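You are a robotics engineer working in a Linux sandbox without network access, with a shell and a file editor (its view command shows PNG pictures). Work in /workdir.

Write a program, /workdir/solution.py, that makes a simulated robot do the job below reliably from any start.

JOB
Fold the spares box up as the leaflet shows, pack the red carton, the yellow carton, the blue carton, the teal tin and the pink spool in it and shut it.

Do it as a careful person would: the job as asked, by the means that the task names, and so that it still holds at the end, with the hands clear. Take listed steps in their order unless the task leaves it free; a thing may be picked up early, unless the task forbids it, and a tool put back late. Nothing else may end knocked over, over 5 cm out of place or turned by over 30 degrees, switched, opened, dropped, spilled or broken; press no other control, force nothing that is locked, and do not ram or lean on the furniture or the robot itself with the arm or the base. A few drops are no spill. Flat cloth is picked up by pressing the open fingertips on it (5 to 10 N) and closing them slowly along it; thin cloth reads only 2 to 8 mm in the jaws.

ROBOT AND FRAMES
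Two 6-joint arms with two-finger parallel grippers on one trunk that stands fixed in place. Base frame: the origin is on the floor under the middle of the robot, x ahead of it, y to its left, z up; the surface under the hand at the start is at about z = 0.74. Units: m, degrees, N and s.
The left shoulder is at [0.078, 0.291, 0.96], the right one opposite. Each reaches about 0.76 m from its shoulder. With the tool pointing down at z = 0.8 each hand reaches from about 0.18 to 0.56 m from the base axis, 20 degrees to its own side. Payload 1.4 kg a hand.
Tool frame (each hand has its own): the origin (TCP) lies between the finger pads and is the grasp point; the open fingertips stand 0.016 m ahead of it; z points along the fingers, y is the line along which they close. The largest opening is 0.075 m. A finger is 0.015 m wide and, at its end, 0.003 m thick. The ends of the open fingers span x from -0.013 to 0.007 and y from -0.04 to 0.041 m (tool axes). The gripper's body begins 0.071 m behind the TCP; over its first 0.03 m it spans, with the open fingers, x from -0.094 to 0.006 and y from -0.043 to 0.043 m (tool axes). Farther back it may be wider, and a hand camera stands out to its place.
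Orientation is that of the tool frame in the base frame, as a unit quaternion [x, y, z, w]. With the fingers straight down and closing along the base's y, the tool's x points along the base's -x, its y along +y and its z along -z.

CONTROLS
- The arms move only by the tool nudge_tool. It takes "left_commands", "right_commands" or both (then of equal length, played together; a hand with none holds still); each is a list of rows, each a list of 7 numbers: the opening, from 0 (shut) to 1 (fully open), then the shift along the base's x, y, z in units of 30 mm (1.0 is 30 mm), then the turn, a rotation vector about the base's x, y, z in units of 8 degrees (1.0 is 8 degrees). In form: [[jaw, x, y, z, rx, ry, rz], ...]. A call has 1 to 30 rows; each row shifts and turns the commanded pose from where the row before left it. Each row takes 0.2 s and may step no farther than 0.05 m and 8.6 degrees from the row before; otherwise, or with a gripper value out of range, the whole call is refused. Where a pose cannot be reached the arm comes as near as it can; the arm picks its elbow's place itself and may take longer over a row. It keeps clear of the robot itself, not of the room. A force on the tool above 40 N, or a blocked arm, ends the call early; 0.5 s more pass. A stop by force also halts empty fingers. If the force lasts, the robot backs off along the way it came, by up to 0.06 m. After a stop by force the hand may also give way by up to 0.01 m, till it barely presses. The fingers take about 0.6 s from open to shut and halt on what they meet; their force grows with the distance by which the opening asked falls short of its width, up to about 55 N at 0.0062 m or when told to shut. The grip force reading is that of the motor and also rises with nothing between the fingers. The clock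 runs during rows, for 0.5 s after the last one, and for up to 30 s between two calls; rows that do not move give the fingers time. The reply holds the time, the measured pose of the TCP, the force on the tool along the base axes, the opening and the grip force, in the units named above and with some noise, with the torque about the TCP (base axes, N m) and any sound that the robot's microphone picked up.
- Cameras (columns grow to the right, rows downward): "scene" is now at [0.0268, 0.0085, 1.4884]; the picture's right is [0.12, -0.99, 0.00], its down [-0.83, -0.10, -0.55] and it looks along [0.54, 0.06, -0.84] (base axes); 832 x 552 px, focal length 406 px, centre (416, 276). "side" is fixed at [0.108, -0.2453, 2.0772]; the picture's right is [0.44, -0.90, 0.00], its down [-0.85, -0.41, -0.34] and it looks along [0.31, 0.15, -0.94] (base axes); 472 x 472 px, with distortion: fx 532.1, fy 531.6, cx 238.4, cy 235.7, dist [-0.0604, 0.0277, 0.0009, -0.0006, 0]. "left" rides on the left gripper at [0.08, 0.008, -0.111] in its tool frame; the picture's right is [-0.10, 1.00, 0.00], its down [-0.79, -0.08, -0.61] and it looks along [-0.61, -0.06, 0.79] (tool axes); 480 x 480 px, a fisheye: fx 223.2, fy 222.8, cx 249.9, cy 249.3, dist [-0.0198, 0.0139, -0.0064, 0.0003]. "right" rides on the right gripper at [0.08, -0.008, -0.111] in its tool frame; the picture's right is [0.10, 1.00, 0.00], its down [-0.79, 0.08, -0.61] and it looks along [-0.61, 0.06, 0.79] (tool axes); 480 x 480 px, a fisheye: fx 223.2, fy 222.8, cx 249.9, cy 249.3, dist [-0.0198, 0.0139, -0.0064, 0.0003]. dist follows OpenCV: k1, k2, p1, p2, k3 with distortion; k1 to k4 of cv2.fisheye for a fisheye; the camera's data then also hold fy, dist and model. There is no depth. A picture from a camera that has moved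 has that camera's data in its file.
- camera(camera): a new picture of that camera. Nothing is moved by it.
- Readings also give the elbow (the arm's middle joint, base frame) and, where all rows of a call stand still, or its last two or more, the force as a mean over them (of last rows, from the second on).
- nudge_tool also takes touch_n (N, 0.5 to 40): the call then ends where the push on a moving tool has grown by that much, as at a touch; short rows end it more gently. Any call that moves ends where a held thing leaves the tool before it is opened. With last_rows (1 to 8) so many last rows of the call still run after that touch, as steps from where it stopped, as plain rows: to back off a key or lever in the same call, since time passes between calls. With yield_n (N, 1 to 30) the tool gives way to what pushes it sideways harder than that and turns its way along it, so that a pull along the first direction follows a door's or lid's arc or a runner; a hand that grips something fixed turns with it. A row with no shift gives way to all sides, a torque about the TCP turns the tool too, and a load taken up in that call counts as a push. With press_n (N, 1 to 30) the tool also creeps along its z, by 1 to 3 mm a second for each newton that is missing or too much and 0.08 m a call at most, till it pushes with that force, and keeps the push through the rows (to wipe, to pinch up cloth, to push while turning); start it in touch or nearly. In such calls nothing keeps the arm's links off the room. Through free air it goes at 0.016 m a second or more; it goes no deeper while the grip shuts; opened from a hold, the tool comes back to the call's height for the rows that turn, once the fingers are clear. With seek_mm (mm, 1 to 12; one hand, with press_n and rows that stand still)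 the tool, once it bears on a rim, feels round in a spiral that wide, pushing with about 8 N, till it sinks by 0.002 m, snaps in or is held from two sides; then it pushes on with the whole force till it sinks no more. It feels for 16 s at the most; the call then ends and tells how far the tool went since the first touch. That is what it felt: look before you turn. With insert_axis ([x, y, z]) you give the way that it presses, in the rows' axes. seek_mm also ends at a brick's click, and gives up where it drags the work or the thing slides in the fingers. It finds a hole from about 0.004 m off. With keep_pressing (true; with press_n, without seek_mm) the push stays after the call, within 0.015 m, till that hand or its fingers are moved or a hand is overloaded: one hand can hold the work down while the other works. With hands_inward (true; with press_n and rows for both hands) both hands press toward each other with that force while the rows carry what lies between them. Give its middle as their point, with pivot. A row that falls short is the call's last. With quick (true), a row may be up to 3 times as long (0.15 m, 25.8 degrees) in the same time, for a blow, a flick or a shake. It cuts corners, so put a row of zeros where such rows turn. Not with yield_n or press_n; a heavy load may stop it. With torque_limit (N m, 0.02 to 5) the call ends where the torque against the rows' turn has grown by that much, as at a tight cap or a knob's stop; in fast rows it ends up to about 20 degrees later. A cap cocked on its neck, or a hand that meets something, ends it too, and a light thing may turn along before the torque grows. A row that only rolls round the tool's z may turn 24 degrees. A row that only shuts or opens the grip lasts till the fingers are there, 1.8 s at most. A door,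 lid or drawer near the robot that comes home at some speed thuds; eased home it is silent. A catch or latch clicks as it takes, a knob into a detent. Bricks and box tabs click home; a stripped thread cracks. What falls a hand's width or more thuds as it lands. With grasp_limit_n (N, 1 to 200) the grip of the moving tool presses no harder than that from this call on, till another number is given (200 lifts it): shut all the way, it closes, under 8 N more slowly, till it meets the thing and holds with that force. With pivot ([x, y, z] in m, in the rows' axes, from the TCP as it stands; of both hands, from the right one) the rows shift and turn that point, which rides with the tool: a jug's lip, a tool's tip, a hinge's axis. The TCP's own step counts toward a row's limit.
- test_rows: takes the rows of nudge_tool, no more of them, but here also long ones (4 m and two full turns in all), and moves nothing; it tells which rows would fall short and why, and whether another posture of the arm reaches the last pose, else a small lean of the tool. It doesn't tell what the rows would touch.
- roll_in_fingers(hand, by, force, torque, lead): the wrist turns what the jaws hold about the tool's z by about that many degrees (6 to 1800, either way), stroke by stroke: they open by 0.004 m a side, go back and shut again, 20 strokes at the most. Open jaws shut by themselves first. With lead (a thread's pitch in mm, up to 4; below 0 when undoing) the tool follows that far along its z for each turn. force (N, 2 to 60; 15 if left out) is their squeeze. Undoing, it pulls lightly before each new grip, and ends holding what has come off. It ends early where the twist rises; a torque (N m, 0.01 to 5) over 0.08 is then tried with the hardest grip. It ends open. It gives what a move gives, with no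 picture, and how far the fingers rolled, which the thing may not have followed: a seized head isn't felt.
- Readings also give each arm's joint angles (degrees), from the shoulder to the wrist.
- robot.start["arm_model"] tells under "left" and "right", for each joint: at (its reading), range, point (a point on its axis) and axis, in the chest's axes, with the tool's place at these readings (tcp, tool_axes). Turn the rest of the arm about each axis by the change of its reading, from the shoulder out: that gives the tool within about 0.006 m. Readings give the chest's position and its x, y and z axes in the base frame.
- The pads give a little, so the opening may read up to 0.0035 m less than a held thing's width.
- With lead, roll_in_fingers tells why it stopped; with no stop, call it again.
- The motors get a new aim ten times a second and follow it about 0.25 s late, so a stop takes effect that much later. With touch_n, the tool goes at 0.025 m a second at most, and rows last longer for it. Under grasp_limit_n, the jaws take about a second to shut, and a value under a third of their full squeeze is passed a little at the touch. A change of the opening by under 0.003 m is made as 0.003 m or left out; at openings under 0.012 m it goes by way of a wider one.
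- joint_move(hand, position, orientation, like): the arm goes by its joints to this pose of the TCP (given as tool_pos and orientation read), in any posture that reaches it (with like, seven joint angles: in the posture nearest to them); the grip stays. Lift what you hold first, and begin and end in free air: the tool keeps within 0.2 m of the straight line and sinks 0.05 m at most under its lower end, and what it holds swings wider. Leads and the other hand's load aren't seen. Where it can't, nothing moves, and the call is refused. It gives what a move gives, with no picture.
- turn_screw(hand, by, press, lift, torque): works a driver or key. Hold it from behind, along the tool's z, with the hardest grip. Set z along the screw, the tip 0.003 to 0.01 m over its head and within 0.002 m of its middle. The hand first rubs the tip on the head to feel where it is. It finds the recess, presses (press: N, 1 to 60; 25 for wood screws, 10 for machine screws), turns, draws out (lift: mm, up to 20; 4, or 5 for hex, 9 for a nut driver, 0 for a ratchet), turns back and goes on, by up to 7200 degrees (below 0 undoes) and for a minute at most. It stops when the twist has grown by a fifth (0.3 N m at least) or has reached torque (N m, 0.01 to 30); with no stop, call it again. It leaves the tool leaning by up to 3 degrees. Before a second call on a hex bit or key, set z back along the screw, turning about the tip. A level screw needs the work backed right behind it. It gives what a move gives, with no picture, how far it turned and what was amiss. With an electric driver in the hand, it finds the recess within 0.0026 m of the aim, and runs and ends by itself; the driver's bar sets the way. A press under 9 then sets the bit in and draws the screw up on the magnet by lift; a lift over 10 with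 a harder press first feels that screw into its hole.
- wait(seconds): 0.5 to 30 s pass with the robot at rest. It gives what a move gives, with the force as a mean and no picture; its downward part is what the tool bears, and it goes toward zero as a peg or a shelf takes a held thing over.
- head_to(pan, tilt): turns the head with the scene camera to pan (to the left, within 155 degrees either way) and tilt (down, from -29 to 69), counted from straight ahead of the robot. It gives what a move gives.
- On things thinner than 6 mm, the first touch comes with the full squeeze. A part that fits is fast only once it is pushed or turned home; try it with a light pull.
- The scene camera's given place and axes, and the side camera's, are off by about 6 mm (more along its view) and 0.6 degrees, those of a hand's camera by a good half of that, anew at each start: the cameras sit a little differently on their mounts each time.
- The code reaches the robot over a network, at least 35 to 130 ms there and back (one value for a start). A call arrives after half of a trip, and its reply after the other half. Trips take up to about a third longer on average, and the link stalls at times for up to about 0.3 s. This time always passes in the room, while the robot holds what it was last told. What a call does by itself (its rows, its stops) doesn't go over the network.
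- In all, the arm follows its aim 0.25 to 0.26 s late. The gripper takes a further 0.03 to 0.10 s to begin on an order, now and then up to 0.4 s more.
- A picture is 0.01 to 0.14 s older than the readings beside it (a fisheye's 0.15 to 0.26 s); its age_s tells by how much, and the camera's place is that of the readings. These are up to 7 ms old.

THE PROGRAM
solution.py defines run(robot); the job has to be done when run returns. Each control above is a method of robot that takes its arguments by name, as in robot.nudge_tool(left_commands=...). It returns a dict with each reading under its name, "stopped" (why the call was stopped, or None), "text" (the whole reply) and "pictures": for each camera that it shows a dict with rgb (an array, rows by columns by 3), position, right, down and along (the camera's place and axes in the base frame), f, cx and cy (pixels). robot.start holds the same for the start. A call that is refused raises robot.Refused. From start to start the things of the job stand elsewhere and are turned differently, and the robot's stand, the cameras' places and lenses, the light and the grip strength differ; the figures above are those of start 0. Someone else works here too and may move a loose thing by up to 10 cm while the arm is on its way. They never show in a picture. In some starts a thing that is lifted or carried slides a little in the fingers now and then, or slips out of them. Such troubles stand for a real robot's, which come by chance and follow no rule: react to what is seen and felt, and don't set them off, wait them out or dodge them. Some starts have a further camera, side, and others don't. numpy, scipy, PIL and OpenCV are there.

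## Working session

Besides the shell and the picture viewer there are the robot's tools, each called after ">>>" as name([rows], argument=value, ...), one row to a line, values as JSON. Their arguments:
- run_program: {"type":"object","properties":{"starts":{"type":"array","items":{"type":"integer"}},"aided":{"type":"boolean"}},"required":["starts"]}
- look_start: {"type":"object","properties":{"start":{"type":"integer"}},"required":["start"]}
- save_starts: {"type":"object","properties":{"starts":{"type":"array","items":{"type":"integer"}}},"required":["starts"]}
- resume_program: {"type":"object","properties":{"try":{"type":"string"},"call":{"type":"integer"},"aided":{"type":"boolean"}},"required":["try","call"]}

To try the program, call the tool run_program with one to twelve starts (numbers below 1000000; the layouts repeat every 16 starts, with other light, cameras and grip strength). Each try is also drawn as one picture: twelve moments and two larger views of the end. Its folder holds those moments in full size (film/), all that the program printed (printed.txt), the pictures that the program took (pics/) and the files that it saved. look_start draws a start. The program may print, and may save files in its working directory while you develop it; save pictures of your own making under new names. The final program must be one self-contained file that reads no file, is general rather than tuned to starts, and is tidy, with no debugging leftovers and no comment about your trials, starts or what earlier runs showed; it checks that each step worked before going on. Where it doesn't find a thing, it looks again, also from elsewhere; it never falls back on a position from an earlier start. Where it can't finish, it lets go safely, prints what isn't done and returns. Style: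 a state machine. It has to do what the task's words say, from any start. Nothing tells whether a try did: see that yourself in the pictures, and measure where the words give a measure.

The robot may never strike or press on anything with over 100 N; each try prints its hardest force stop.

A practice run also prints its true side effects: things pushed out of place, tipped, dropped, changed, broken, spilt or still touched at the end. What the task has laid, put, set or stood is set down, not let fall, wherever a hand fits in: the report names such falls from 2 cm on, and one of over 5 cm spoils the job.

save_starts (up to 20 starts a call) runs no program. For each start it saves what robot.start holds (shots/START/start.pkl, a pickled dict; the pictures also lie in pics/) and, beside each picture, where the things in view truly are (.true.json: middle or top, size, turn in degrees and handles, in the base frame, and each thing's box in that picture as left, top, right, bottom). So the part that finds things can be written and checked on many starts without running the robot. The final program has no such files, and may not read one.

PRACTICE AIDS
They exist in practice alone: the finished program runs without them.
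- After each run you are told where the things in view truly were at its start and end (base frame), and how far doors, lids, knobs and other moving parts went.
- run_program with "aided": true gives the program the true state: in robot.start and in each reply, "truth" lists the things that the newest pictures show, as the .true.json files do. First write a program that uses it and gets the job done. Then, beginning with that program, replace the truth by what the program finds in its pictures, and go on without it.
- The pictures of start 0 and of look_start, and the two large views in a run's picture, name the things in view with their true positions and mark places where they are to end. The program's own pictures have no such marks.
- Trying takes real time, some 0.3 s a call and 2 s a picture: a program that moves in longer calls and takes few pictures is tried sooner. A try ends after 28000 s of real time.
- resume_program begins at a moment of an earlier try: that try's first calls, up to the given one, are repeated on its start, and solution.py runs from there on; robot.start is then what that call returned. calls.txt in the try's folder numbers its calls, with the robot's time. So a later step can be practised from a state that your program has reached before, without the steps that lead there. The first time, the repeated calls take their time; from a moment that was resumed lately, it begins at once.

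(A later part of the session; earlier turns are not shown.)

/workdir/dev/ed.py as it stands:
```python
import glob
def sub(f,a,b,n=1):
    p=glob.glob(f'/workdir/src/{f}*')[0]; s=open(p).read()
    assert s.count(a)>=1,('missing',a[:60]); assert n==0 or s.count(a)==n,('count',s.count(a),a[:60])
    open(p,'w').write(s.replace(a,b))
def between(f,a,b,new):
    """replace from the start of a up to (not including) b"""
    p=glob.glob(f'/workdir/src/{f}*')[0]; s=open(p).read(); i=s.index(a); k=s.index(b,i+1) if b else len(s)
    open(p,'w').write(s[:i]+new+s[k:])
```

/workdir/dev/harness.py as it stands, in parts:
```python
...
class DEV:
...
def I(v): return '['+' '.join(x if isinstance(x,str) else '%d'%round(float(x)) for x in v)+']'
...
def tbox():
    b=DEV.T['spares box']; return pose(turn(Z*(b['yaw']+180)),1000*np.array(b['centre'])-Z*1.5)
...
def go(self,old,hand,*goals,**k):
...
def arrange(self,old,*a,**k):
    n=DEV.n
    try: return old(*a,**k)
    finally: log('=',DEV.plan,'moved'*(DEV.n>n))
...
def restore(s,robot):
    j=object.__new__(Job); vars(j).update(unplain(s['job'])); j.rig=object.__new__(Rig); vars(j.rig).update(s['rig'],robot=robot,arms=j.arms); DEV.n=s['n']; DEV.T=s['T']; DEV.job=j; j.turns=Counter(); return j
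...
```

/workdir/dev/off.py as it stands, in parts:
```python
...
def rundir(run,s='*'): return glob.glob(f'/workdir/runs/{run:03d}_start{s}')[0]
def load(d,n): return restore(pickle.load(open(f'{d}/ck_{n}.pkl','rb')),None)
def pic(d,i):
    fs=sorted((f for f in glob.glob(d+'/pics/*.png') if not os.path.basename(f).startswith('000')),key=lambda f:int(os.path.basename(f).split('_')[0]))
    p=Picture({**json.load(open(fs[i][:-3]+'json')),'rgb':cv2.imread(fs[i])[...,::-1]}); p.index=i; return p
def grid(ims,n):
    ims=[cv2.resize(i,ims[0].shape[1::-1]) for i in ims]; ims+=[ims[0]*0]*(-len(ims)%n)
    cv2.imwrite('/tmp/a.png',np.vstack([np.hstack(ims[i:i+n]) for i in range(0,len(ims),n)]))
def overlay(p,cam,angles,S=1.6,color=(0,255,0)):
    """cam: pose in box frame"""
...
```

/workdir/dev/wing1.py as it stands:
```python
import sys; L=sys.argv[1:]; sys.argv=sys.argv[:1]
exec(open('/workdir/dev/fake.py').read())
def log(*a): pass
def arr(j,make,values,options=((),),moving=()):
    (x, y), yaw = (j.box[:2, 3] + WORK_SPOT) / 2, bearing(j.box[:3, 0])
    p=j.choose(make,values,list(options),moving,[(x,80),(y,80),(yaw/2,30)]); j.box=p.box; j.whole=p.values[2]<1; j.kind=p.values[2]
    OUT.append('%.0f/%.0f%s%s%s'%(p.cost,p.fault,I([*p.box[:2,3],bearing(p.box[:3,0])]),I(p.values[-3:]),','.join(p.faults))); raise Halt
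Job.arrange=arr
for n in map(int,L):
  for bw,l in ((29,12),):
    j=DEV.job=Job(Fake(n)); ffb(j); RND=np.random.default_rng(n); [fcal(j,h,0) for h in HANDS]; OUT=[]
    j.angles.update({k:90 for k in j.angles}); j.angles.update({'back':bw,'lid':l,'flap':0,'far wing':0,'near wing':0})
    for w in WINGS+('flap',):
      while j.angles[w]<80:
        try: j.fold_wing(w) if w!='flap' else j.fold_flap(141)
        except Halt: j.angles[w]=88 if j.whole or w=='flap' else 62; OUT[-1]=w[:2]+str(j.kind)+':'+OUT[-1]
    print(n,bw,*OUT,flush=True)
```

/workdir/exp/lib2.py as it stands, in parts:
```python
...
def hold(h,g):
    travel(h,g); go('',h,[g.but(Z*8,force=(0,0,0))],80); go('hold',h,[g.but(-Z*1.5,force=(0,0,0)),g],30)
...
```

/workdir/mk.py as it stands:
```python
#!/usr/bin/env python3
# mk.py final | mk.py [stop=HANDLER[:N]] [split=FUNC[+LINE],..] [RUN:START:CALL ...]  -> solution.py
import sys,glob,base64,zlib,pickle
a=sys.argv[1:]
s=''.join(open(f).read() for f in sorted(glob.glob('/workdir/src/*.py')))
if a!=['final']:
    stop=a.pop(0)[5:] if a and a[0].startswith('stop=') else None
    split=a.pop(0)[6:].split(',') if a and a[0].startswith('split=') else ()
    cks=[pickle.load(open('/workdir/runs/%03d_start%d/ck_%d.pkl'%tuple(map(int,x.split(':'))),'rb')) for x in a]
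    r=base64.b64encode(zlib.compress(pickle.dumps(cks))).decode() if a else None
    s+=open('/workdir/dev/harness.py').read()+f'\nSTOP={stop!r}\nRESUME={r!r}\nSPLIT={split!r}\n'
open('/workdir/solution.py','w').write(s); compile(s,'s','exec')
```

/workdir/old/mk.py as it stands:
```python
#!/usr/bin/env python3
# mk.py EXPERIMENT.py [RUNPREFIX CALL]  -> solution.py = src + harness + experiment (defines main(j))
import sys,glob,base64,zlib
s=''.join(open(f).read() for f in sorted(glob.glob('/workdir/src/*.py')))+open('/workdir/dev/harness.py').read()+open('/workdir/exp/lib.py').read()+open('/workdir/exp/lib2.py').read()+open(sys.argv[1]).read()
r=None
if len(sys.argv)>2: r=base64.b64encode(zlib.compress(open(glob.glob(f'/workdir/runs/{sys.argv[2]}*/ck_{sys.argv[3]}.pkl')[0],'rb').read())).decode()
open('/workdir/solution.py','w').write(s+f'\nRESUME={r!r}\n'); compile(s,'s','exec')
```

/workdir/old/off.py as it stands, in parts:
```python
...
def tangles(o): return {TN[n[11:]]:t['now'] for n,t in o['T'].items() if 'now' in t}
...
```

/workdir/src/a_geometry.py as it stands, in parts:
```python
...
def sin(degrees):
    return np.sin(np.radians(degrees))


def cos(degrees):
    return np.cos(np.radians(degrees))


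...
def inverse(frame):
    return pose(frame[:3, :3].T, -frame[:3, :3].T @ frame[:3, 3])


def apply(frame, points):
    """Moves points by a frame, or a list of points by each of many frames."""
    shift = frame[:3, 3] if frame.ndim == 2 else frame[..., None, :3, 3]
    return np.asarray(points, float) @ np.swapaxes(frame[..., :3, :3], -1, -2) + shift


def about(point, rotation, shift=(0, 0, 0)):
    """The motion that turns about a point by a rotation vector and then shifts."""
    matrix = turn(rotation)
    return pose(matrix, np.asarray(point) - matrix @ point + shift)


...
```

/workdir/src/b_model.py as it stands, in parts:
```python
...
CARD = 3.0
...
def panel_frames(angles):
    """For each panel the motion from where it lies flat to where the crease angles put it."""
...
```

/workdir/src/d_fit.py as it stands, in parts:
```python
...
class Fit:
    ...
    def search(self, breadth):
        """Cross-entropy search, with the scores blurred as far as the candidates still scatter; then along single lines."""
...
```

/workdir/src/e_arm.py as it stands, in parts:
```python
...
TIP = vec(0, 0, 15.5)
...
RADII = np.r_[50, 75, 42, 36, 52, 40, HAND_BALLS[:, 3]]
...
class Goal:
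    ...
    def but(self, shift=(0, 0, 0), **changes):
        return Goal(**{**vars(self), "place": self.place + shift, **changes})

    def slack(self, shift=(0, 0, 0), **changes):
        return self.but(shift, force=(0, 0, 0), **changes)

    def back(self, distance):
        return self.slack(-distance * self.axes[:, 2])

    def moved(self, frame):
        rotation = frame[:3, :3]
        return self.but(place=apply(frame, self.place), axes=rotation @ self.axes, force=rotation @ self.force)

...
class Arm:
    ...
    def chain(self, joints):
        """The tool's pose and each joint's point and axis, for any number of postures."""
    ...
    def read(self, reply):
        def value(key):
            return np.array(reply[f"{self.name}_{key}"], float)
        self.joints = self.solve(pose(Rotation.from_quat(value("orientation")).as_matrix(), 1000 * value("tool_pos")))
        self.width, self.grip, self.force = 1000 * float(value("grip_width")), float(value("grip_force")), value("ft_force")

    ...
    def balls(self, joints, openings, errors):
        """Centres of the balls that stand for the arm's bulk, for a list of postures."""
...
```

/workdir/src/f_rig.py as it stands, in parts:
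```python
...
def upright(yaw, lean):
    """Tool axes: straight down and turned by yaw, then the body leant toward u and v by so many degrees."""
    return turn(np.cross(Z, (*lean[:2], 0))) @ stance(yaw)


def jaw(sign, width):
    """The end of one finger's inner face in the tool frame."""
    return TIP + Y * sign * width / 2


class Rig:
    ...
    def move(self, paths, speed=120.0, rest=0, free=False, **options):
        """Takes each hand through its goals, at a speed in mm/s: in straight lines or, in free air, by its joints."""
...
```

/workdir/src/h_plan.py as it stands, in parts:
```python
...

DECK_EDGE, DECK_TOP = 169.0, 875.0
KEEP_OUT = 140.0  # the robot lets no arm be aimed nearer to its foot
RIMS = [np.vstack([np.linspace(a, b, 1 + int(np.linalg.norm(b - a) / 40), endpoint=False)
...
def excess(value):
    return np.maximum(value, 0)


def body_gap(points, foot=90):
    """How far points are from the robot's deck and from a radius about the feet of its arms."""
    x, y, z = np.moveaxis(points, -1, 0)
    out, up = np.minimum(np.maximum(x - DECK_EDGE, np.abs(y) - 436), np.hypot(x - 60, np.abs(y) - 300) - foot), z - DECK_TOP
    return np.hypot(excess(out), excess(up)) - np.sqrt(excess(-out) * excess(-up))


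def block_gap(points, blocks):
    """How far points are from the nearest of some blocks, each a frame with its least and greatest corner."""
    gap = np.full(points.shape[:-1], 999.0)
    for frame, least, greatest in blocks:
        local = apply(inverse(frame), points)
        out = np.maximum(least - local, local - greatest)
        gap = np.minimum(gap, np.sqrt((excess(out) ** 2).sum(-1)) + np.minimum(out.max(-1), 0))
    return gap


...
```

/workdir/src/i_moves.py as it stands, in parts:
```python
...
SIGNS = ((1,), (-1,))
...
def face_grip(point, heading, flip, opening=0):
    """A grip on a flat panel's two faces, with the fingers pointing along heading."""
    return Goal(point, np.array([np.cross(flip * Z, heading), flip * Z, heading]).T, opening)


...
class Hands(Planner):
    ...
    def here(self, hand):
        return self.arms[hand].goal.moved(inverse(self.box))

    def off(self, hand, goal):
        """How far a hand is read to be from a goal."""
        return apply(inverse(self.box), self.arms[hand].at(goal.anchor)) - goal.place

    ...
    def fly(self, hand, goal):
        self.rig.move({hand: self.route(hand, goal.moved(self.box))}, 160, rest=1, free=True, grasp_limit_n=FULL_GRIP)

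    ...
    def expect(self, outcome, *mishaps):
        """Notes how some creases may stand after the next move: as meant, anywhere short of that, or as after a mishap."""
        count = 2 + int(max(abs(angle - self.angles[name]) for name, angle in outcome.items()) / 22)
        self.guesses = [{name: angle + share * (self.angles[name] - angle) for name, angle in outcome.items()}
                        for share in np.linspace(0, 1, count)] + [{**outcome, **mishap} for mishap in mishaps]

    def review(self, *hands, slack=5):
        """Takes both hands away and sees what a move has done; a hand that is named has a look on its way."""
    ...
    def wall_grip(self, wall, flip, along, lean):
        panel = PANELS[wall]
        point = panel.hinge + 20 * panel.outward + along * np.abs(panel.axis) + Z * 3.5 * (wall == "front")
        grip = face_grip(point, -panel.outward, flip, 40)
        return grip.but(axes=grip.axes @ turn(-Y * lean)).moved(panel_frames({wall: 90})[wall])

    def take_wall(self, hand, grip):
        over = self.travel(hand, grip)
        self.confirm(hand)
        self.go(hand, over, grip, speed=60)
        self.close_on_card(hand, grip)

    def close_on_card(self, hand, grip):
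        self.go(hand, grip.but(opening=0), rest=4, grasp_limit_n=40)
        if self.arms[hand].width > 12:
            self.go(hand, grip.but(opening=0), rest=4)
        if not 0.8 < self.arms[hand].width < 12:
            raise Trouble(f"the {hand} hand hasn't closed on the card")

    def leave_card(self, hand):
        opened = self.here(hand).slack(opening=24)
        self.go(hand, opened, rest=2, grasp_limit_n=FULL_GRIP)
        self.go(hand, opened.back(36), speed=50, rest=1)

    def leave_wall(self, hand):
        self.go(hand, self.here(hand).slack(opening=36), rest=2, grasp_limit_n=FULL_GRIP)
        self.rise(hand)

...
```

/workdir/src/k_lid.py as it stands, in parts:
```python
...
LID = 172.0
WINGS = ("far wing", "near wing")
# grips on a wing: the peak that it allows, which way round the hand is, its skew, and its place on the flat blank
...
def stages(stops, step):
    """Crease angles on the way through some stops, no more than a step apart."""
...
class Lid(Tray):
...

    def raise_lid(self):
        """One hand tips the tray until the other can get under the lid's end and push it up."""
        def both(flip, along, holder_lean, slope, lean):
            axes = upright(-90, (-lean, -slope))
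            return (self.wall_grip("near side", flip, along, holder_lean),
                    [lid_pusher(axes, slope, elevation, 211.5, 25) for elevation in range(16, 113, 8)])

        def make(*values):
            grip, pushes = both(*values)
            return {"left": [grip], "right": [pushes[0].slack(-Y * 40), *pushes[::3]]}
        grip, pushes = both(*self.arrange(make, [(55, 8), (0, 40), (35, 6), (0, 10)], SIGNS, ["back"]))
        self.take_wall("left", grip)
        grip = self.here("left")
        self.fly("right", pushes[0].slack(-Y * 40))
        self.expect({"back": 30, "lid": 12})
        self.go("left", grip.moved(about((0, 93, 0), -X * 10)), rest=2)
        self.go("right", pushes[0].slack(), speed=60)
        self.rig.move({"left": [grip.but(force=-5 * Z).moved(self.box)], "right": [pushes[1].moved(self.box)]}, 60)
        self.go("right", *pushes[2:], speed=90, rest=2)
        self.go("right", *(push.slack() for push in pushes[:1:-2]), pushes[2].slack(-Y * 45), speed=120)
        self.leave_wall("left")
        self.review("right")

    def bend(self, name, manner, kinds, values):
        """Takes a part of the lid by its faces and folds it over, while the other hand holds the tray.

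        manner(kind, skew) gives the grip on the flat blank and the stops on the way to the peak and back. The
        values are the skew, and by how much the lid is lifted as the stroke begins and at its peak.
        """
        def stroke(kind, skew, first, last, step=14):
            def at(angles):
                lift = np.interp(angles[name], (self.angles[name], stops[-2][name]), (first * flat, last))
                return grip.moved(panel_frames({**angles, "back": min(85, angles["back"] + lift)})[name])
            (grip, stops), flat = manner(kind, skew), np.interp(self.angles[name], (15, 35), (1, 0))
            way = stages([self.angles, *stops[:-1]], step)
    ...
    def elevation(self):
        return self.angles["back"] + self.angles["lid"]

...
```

```bash
cd /workdir && ./lg 78 40
```

```text
== 078_start2
@ 399 lid t=0
= raise_lid back 0.6/0 [1 55 30 33 7] at [418 -118 2]  
    404 close_on_card+1 L[-102 55 22] off[-1 1 -2] F[1 0 1] w2.3 g34 box=[419 -120 2]
    406 raise_lid+15 L[-102 60 28] off[-1 3 -3] F[1 -1 1] w2.3 g34 L=-1 box=[417 -116 2] tilt9
    407 raise_lid+16 R[0 -329 51] off[4 -10 -1] F[3 -6 -2] w39.6 g0 box=[417 -115 2] tilt9
     . R[0 -300 117] off[2 -3 3] F[4 -5 -1] w39.6 Fl=2 L=15 Sn=91 BW=17 box=[417 -112 2]
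     . R[0 -279 147] off[3 -2 4] F[3 -3 0] w39.6 L=18 BW=23
     . R[0 -254 173] off[2 -2 3] F[4 -5 0] w39.6 L=26 BW=24
     . R[0 -225 196] off[0 1 1] F[1 -2 -1] w39.5 L=31 BW=29 box=[418 -112 2]
     . R[0 -196 213] off[1 1 2] F[3 -3 0] w39.5 BEn=87 BW=37 box=[418 -111 3]
     . R[0 -166 225] off[1 2 2] F[1 -2 0] w39.5 BW=45
     . R[0 -134 233] off[0 2 2] F[2 -2 0] w39.5 BEn=88 BW=53
     . R[0 -101 237] off[1 2 1] F[0 -1 0] w39.5 BW=61
     . R[0 -73 236] off[1 2 2] F[1 -2 0] w39.5 BW=68
     . R[0 -48 232] off[-1 2 2] F[2 -1 1] w39.5 BEn=89 BW=75
    419 raise_lid+18 R[0 -23 224] off[-1 2 1] F[1 -1 0] w39.5 g0 BW=81
    420 raise_lid+19 R[0 -345 117] off[0 -1 1] F[-3 3 0] w39.5 g0 BEn=86 L=13 BW=30
    421 leave_wall+1 L[-102 55 22] off[-1 0 0] F[1 0 -1] w36.1 g0 
# 426 look 1 246 0.96 d[-1 7 1] err[-1 0 0] BW 30(30) L 12(13) 1s
@ 426 lid t=996
# END 426 t=996 cpu 4 LID Fl=2 BEn=86 L=13 WT=89 IW=90 FW=89 FEf=90 Sf=90 FEn=90 Sn=91 BW=30 BEf=85 box=[418 -111 3]
```

```bash
cd /workdir && cat > /tmp/e3.py <<'EOF'
exec(open('/workdir/dev/ed.py').read())
between('k_','    def raise_lid(self):','    def bend(','''    def raise_lid(self):
        """One hand tips the tray until the other can scoop up the lid's end, take hold of it and swing it upright."""
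        rise = 42 - self.elevation()
        caught = {"back": self.angles["back"] + 0.56 * rise, "lid": self.angles["lid"] + 0.44 * rise}
        tipped = about((0, 93, 0), -X * 0.28 * rise)
        low, high = (apply(panel_frames(angles)["lid"], -353 * Y) for angles in (self.angles, caught))

        def swing(skew, step=12):
            grip = face_grip((0, -303, CARD / 2), Y * cos(skew) + X * sin(skew), 1).but(force=(0, -1, 1.3))
            up, down = ([grip.moved(panel_frames(angles)["lid"]) for angles in stages(stops, step)]
                        for stops in ([caught, UPRIGHT], [UPRIGHT, RAISED]))
            scoop = up[0].but(opening=66, anchor=jaw(-1, 66))
            return scoop.slack(apply(tipped, low) - high), scoop, up, [goal.slack() for goal in down[1:]]

        def make(flip, along, lean, skew):
            under, _, up, down = swing(skew, 35)
            return {"left": [self.wall_grip("near side", flip, along, lean)], "right": [under.but(-Y * 60), under, *up, down[-1].back(65)]}
        *hold, skew = self.arrange(make, [(42, 8), (15, 15), (18, 12)], SIGNS, ["back"])
        self.take_wall("left", self.wall_grip("near side", *hold))
        hold, (under, scoop, up, down) = self.here("left"), swing(skew)
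        self.fly("right", under.but(-Y * 60))
        self.expect(RAISED, {"back": 0, "lid": 25})
        self.go("left", hold.moved(tipped), rest=2)
        self.go("right", under, speed=60)
        self.rig.move({"left": [hold.but(force=-8 * Z).moved(self.box)], "right": [scoop.moved(self.box)]}, 60)
        self.go("right", up[0].but(opening=14, anchor=jaw(-1, 14)))
        self.close_on_card("right", up[0])
        self.go("right", *up, speed=60, rest=2)
        self.go("right", *down, speed=100)
        self.leave_card("right", 65)
        self.leave_wall("left")
        self.review("right")

''')
sub('k_','WINGS = ("far wing"','UPRIGHT, RAISED = {"back": 89, "lid": 12}, {"back": 34, "lid": 7}\nWINGS = ("far wing"')
sub('i_','def leave_card(self, hand):','def leave_card(self, hand, distance=36):')
sub('i_','opened.back(36), speed=50','opened.back(distance), speed=50')
EOF
python3 /tmp/e3.py; cat dev/off.py | head -40; cat > /tmp/t1.py <<'EOF'
exec(open('/workdir/dev/off.py').read())
import re
for r in ('077_start3','077_start5','077_start13'):
    calls=pickle.load(open(f'/workdir/runs/{r}/calls.pkl','rb'))
    ck=sorted(glob.glob(f'/workdir/runs/{r}/ck_*.pkl'),key=lambda p:int(p.split('_')[-1][:-4]))[-1]
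    j=restore(pickle.load(open(ck,'rb')),None)
    for n,c,kw,rep in calls:
        if 'out of reach' in rep['text']:
            h='right' if 'right hand out' in rep['text'] else 'left'; a=j.arms[h]; a.read(rep)
            b=a.balls(a.joints[None],[a.width],0*a.errors)[0]; g=body_gap(b,KEEP_OUT)-RADII
            print(r[4:],n,h,len(kw[h+'_commands']),re.search(r'\((row.*)\)',rep['text'])[1][:42],'q',I(a.joints),'tip',I(apply(a.chain(a.joints)[0],TIP)),'ball',g.argmin(),I(b[g.argmin()]),'%.0f'%g.min(),'cam',I(b[11]))
EOF
python3 /tmp/t1.py
```

```text
# offline: load src + harness
import os,glob,pickle,time,json
os.environ['OMP_NUM_THREADS']=os.environ['OPENBLAS_NUM_THREADS']='1'
os.makedirs('/tmp/off',exist_ok=True); os.chdir('/tmp/off')
for f in sorted(glob.glob('/workdir/src/*.py'))+['/workdir/dev/harness.py']: exec(compile(open(f).read(),f,'exec'))
STOP=None
def log(*a): print(*a)
def rundir(run,s='*'): return glob.glob(f'/workdir/runs/{run:03d}_start{s}')[0]
def load(d,n): return restore(pickle.load(open(f'{d}/ck_{n}.pkl','rb')),None)
def pic(d,i):
    fs=sorted((f for f in glob.glob(d+'/pics/*.png') if not os.path.basename(f).startswith('000')),key=lambda f:int(os.path.basename(f).split('_')[0]))
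    p=Picture({**json.load(open(fs[i][:-3]+'json')),'rgb':cv2.imread(fs[i])[...,::-1]}); p.index=i; return p
def grid(ims,n):
    ims=[cv2.resize(i,ims[0].shape[1::-1]) for i in ims]; ims+=[ims[0]*0]*(-len(ims)%n)
    cv2.imwrite('/tmp/a.png',np.vstack([np.hstack(ims[i:i+n]) for i in range(0,len(ims),n)]))
def overlay(p,cam,angles,S=1.6,color=(0,255,0)):
    """cam: pose in box frame"""
    im=cv2.resize(p.rgb,None,fx=S,fy=S,interpolation=cv2.INTER_CUBIC); im=(255*(im/255.)**0.8).astype(np.uint8); v=inverse(cam)
    if angles is not None:
        fr=panel_frames(angles); eye=cam[:3,3]
        pts=np.vstack([apply(fr[n],np.linspace(a,b,int(np.linalg.norm(a-b)/8)+2)) for n,P in PANELS.items() for a,b in zip(P.outline,np.roll(P.outline,-1,0))])
        pts=pts[Solid(angles).cast(eye,unit(pts-eye))[0]>np.linalg.norm(pts-eye,axis=1)-9]
        for q in ((p.pixels(apply(v,pts))+.5)*S-.5): cv2.circle(im,tuple((q*16).astype(int).tolist()),12,color,-1,cv2.LINE_AA,4)
    if p.fisheye: return np.ascontiguousarray(im[::-1,::-1,::-1][int(110*S):])
    c=(p.pixels(apply(v,vec(0,-60,40)))*S).astype(int); im=np.pad(im,((900,900),(900,900),(0,0))); h,w=int(135*S),int(175*S)
    return cv2.resize(np.ascontiguousarray(im[c[1]+900-h:c[1]+900+h,c[0]+900-w:c[0]+900+w,::-1]),(int(480*S),int(480*S)-int(110*S)))
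start3 502 right 30 row 7: the arm would meet the robot's body q [-42 5 139 51 -44 -22] tip [239 -307 863] ball 12 [207 -384 890] 19 cam [122 -353 953]
start3 523 right 30 row 3: the arm would meet the robot's body q [-42 1 141 51 -45 -28] tip [235 -305 864] ball 12 [206 -383 893] 19 cam [113 -356 945]
start3 544 right 30 row 4: the arm would meet the robot's body q [-43 2 141 51 -45 -27] tip [237 -308 863] ball 12 [206 -386 890] 19 cam [114 -357 944]
start3 565 right 30 row 5: the arm would meet the robot's body q [-41 1 141 51 -44 -26] tip [238 -306 865] ball 12 [208 -384 894] 22 cam [116 -355 948]
start3 586 right 30 row 4: the arm would meet the robot's body q [-42 1 141 51 -44 -27] tip [236 -307 865] ball 12 [206 -385 894] 21 cam [114 -357 947]
start3 607 right 30 row 3: the arm would meet the robot's body q [-41 -1 141 51 -44 -28] tip [237 -305 866] ball 12 [209 -383 897] 23 cam [114 -356 946]
start3 628 right 30 row 3: the arm would meet the robot's body q [-41 -2 142 51 -44 -29] tip [234 -304 866] ball 12 [206 -382 897] 21 cam [110 -356 945]
start3 649 right 30 row 4: the arm would meet the robot's body q [-43 2 141 52 -45 -30] tip [232 -306 863] ball 12 [203 -385 891] 16 cam [109 -358 942]
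start3 670 right 30 row 2: the arm would meet the robot's body q [-42 -2 143 51 -44 -30] tip [232 -305 864] ball 12 [204 -383 895] 19 cam [108 -356 941]
start3 691 right 30 row 3: the arm would meet the robot's body q [-44 1 142 52 -45 -32] tip [227 -306 863] ball 12 [198 -385 890] 13 cam [103 -359 940]
start3 712 right 30 row 2: the arm would meet the robot's body q [-43 -2 144 51 -45 -32] tip [229 -304 863] ball 12 [200 -382 893] 15 cam [104 -356 938]
start5 670 right 30 row 4: the arm would meet the robot's body q [-46 0 141 48 -45 -21] tip [247 -328 866] ball 12 [207 -400 896] 29 cam [119 -358 948]
start5 691 right 30 row 4: the arm would meet the robot's body q [-46 0 141 47 -45 -21] tip [247 -327 865] ball 12 [206 -399 896] 28 cam [119 -356 947]
start5 712 right 30 row 4: the arm would meet the robot's body q [-47 0 141 46 -45 -21] tip [249 -328 865] ball 12 [207 -400 895] 29 cam [119 -356 945]
start5 764 right 30 row 2: the arm would meet the robot's body q [-46 0 142 49 -45 -27] tip [239 -321 864] ball 12 [203 -396 893] 23 cam [111 -360 942]
start5 803 right 8 row 8: the arm would meet the robot's body q [-47 0 143 47 -45 -26] tip [240 -326 858] ball 12 [200 -399 888] 20 cam [110 -359 936]
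start5 822 right 8 row 8: the arm would meet the robot's body q [-47 0 142 47 -45 -26] tip [241 -326 861] ball 12 [203 -399 891] 24 cam [112 -360 939]
start5 841 right 7 row 7: the arm would meet the robot's body q [-49 -1 144 45 -46 -26] tip [241 -329 858] ball 12 [199 -401 887] 19 cam [108 -359 932]
start5 862 right 30 row 2: the arm would meet the robot's body q [-49 -1 144 46 -47 -27] tip [241 -326 860] ball 12 [200 -398 888] 19 cam [107 -357 932]
start13 227 left 10 row 10: the arm would meet the other arm;  q [-61 56 71 26 -14 -25] tip [353 -169 764] ball 11 [236 -95 835] 46 cam [236 -95 835]
```

```bash
cd /workdir && cat > /tmp/e4.py <<'EOF'
exec(open('/workdir/dev/ed.py').read())
between('h_','def body_gap(','def block_gap(','''def body_gap(points, foot=90):
    """How far points are from the robot's deck, its shoulders and a radius about the feet of its arms."""
    x, y, z = np.moveaxis(points, -1, 0)
    radius = np.hypot(x - 60, np.abs(y) - 300)
    out = np.array([np.minimum(np.maximum(x - DECK_EDGE, np.abs(y) - 436), radius - foot), radius - SHOULDER_RADIUS])
    up = np.array([z - DECK_TOP, z - SHOULDER_TOP])
    return (np.hypot(excess(out), excess(up)) - np.sqrt(excess(-out) * excess(-up))).min(0)


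''')
sub('h_','DECK_EDGE, DECK_TOP = 169.0, 875.0\n','DECK_EDGE, DECK_TOP, SHOULDER_RADIUS, SHOULDER_TOP = 169.0, 875.0, 62.0, 1050.0\n')
EOF
python3 /tmp/e4.py; (echo 3 5 10 14 0 12 | tr ' ' '\n' | timeout 500 xargs -P2 -I{} python3 dev/wing1.py {} 2>&1 | cut -c1-420 > /tmp/off/w.txt &) ; awk '/^@.* tabs /{c++} c>=1' runs/077_start13/log.txt | grep -E "^=|^#|^!" | cut -c1-150; awk '/^@.* shut /{c++} c==1' runs/077_start13/log.txt | cut -c1-150
```

```text
= press_tabs front 0.0/0 [right 90 8] at [402 -210 4]  
! 349 ['heard: click, click']
# 353 look 39 218 0.97 d[-1 1 -1] err[0 3 0] FW 90(90) WT 77(81) IW 103(98) 1s
= raise_lid back 0.4/0 [1 51 23 34 1] at [405 -118 -6]  moved
# 381 look 43 232 0.97 d[2 8 0] err[0 3 0] BW 32(32) L 8(8) 1s
= bend back 0.0/0 [near side -1 0 20 8 0 3 15] at [455 -120 -47]  moved
# 414 look 48 243 0.86 d[0 1 1] err[0 2 0] Wf 86(86) BW 30(31) L 8(8) 1s
= bend back 4.5/0 [near side 1 2 20 8 0 3 15] at [433 -129 -14]  moved
# 447 look 53 262 0.83 d[5 4 1] err[0 2 0] Wn 56(57) BW 31(31) L 7(8) 1s
= bend back 0.0/0 [near side 1 0 20 8 0 3 15] at [448 -95 -18]  moved
# 480 look 58 232 0.84 d[3 -1 -1] err[0 2 0] Wn 88(87) BW 32(32) L 7(7) 1s
= bend back 0.3/0 [front -1 1 23 17 23 -2 -2] at [451 -99 -18]  
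# 502 look 61 230 0.97 d[-1 2 0] err[1 3 0] Fl 74(75) BW 22(24) L 10(8) 1s
= pack_spare red carton 0.3/0 [180 26 20 0 20] at [451 -98 -18]  
= pack_spare yellow carton 1.7/2 [180 11 20 0 20] at [450 -98 -18] {'lthings': 2} 
= pack_spare blue carton 7.0/2 [270 16 20 -10 29] at [413 -56 -3] {'lthings': 2} moved
= pack_spare teal tin 0.0/0 [0 15 20 0 20] at [414 -56 -3]  
= pack_spare pink spool 0.3/0 [0 23 20 -20 3] at [413 -57 -3]  
= shut_lid back 0.0/0 [5 32 20 15 35] at [413 -56 -3]  
# 626 look 75 97 0.80 d[0 8 1] err[1 3 1] BW 91(90) L 62(62) 1s
# 642 look 76 187 0.89 d[3 -1 0] err[1 4 0] BW 54(53) L 48(49) Fl 82(59) 1s
= shut_lid back 0.0/0 [5 32 20 15 35] at [416 -49 -3]  
# 653 look 77 77 0.49 d[0 0 0] err[0 -41 -2] BW 54(66) L 48(59) 4s
# TROUBLE the box doesn't look as it should look<look<swing_lid<shut_lid
# 660 look 78 63 0.79 d[-1 37 1] err[0 -4 -1] BW 66(53) L 37(51) Fl 73(59) 1s
= shut_lid back 0.0/0 [5 32 20 15 35] at [416 -12 -2]  
# 671 look 79 95 0.64 d[-2 14 2] err[0 -26 0] BW 106(67) L 19(59) 3s
# TROUBLE the wings don't go into the box swing_lid<shut_lid
# 677 look 80 74 0.81 d[0 23 0] err[1 -5 0] BW 65(52) L 38(51) Fl 72(59) 0s
= shut_lid back 0.3/0 [5 29 20 15 35] at [415 24 0]  
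# 688 look 81 101 0.63 d[-3 19 1] err[1 -17 0] BW 95(67) L 30(59) 3s
# TROUBLE the wings don't go into the box swing_lid<shut_lid
# 694 look 82 73 0.83 d[0 11 0] err[1 -7 0] BW 67(52) L 35(51) Fl 70(59) 0s
= shut_lid back 0.8/1 [5 28 20 15 35] at [412 54 2]  
# 705 look 83 99 0.61 d[-2 10 1] err[2 -25 0] BW 106(67) L 18(59) 3s
# TROUBLE the wings don't go into the box swing_lid<shut_lid
# 711 look 84 63 0.84 d[0 21 0] err[1 -7 0] BW 87(54) L 91(48) Fl 88(59) 1s
# END 711 t=1653 cpu 201 SHUT Fl=59 Wn=85 L=48 BEn=88 Wf=84 BW=54 BEf=88 Sn=89 WT=79 IW=100 FW=90 FEf=90 Sf=89 FEn=90 box=[408 92 3]
@ 608 shut t=1436
    plan  shut_lid back 0.0/0 [5 32 20 15 35] at [413 -56 -3]  0s
= shut_lid back 0.0/0 [5 32 20 15 35] at [413 -56 -3]  
    611 look 74 205 0.94 d[0 0 0] err[2 3 0]  0s
    612 take_wall+3 L[0 88 30] off[0 0 0] F[-1 0 2] w39.7 g0 L=8
    613 close_on_card+1 L[0 88 30] off[-1 2 -2] F[-1 1 0] w9.0 g36 IW=100 box=[412 -60 -3]
    615 swing_lid+7 R[0 -279 84] off[-1 1 0] F[0 0 0] w0.0 g40 
    616 swing_lid+9 R[0 -61 172] off[-1 3 -1] F[-1 0 1] w0.0 g40 L=19 BW=88 box=[413 -59 -3]
    617 leave_wall+1 L[0 88 30] off[-1 1 -2] F[0 0 0] w35.7 g0 WT=79
    618 rise+4 L[0 88 72] off[0 0 0] F[0 1 -1] w35.7 g0 
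    619 swing_lid+11 L[0 141 92] off[2 1 1] F[1 -1 0] w26.7 g0 
    620 swing_lid+13 R[0 -40 142] off[-1 3 0] F[-3 -1 1] w40.0 g0 L=30 BW=90
    621 swing_lid+13 R[0 -38 117] off[-2 5 2] F[0 -1 2] w69.4 g0 L=38 BEn=90 BEf=90 box=[413 -53 -3]
    622 swing_lid+13 R[0 -41 92] off[-2 4 2] F[-1 0 3] w72.5 g0 L=49
    623 swing_lid+13 R[0 -44 72] off[-2 2 2] F[1 0 3] w72.5 g1 L=63
    624 swing_lid+14 R[0 -44 76] off[-3 1 -3] F[0 -1 1] w55.8 g0 L=62 box=[413 -51 -3]
# 626 look 75 97 0.80 d[0 8 1] err[1 3 1] BW 91(90) L 62(62) 1s
    627 tuck_flap+2 L[0 91 117] off[1 1 -1] F[-2 1 -1] w26.7 g0 
    628 settle+4 L[0 91 107] off[2 1 4] F[-1 1 1] w26.7 g0 L=63
    629 settle+4 L[-2 90 104] off[3 1 4] F[1 1 2] w26.7 g0 L=66 BW=89
    630 settle+4 L[-3 90 104] off[5 2 4] F[2 2 2] w26.7 g0 BW=88
    631 tuck_flap+4 L[-4 89 78] off[5 6 3] F[-1 3 2] w26.7 g0 L=78 BEn=89 BW=86 BEf=89 box=[412 -55 -3]
    632 tuck_flap+5 L[-4 70 73] off[5 14 0] F[-1 7 5] w26.4 g0 Fl=77 L=81 box=[413 -67 -3]
    633 tuck_flap+6 L[-4 75 53] off[7 8 17] F[-1 10 8] w26.7 g0 box=[413 -69 -3]
    634 tuck_flap+7 R[0 -44 57] off[-2 -17 6] F[-3 -11 13] w56.1 g1 
    635 tuck_flap+8 L[0 108 93] off[1 0 0] F[-1 0 -1] w26.7 g0 Fl=67 BEn=90 BW=90 BEf=90 box=[414 -56 -3]
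    636 tuck_flap+9 R[0 -43 51] off[-2 -4 4] F[0 -3 10] w56.4 g4 Fl=54 L=84 box=[414 -55 -3]
    637 tuck_flap+10 L[0 178 133] off[0 0 0] F[2 -1 -1] w74.7 g0 Fl=53 Wn=88 Wf=88
    638 tuck_flap+11 R[0 -43 121] off[0 -2 -1] F[-2 0 -1] w61.7 g0 Fl=59 Wn=87 L=58 BEn=88 Wf=86 BW=75 BEf=88 box=[415 -53 -3]
# 642 look 76 187 0.89 d[3 -1 0] err[1 4 0] BW 54(53) L 48(49) Fl 82(59) 1s
```

```bash
cd /workdir; cut -c1-170 runs/069*/log.txt | tail -22; grep -n "def c2" -A32 exp/e12.py | cut -c1-260; cat > /tmp/t2.py <<'EOF'
exec(open('/workdir/dev/off.py').read())
d=rundir(77,13); L=pickle.load(open(d+'/looks.pkl','rb')); ims=[]
for k in (75,76,84):
    l=L[k]; DEV.T=l['T']
    for i,c in l['views']: ims.append(overlay(pic(d,i),inverse(tbox())@c,tangles(),S=1.1))
grid(ims,3)
EOF
python3 /tmp/t2.py
```

```text
536 cup R[ -3.5 -45.7  70.2] F[1 -1 1] w56.3 g0 BW=90 FW=89 IW=91 Wf=90 Sf=90 L=70 Fl=73 BEn=90 Wn=89 Sn=90 WT=88 box[397 -99 0] -5
538 t L[-5.5 84.5 87.4] F[-1 1 0] w28.3 g1 BW=90 FW=89 IW=91 Wf=90 Sf=90 L=72 Fl=75 BEn=90 Wn=89 Sn=90 WT=88 box[397 -99 0] -5
539 s L[-3.7 88.1 79.8] F[-1 0 2] w28.3 g0 BW=90 FW=89 IW=91 Wf=90 Sf=90 L=74 Fl=74 BEn=90 Wn=89 Sn=90 WT=88 box[397 -99 0] -5
540 s L[ 2.3 90.1 83.4] F[-1 0 1] w28.3 g0 BW=90 FW=89 IW=91 Wf=90 Sf=90 L=73 Fl=74 BEn=90 Wn=89 Sn=90 WT=88 box[397 -99 0] -5
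541 fold L[-2.  69.  77.7] F[-1 4 1] w28.4 g1 BW=86 FW=89 IW=91 Wf=90 Sf=90 L=79 Fl=108 BEn=89 Wn=89 Sn=90 WT=88 box[397 -99 0] -5
543 82 L[-2.2 70.3 59.9] F[1 2 2] w28.1 g2 BW=87 FW=89 IW=91 Wf=90 Sf=90 L=85 Fl=112 BEn=89 FEn=90 Wn=89 Sn=90 WT=88 box[396 -100 0] -5
545 r R[ -2.1 -47.6  59.1] F[-1 -4 5] w56.5 g2 BW=87 FW=89 IW=91 Wf=90 Sf=90 L=84 Fl=112 BEn=89 FEn=90 Wn=89 Sn=90 WT=88 box[396 -100 0] -5
546 off L[ -5.6 101.4  89.9] F[0 -1 -1] w27.7 g0 BW=87 FW=89 IW=91 Wf=90 Sf=90 L=85 Fl=92 BEn=89 FEn=90 Wn=89 Sn=90 WT=88 box[396 -99 0] -5
548 90 R[ -1.9 -46.8  49.8] F[0 -2 6] w56.8 g2 BW=90 FW=89 IW=91 Wf=90 Sf=90 L=92 Fl=88 BEn=90 Wn=89 Sn=90 WT=88 box[396 -99 0] -5
550  BW=87 FW=89 IW=91 Wf=90 Sf=90 L=91 Fl=89 BEn=89 Wn=89 Sn=90 WT=88 box[397 -97 0] -5
BW=87 FW=89 IW=91 Wf=90 Sf=90 L=91 Fl=89 BEn=89 Wn=89 Sn=90 WT=88 box[397 -97 0] -5
CHECKPOINT 553 c2 t=1272
95:def c2(j):
96-    R=upright(0,(-15,35)); w=28
97-    def T(L,th,f=1):
98-        v=-91.5+172*sin(L); z=52.6+172*cos(L); low=v+1.5+20*cos(th+L-90)
99-        return Goal((0,low,z-(v-low+w*R[1,1])*cos(L)/sin(L)+w*R[2,1]),R,w,jaw(1,w),(0,-f*(th-75)/15,-1.5*f))
100-    def S(L,f=0): return cup(90+L,48/sin(L),56).but(force=(0,1.5+f,-3.5))
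101-    go('cup','right',S(63,1),rest=1)
102-    go('','left',T(74,55,0).but((0,0,35)),80,rest=1); go('t','left',T(74,55,0),50,rest=1); settle('left',T(74,55,0),tag='s')
103-    go('fold','left',T(74,116),30,rest=1);  j.rig.picture('left')
104-    go('82','left',[T(78,113),T(82,110)],30,rest=1); j.rig.picture('left')
105-    go('r','right',S(84,1),30,rest=1)
106-    go('off','left',T(82,90,f=0).but((0,25,35))); j.rig.picture('left')
107-    go('90','right',S(91).but(force=(0,2.5,-7)),20,rest=2);
108-    go('','left',here('left').but((0,70,40))); rise('right',150); state(''); j.rig.call('wait',seconds=10); j.rig.picture('left'); j.rig.picture('scene'); log(truth())
109-def main(j): stages(f3,m1,l1,l2,w1,w2,w3,fl,letgo,pk,c1,c2)
```

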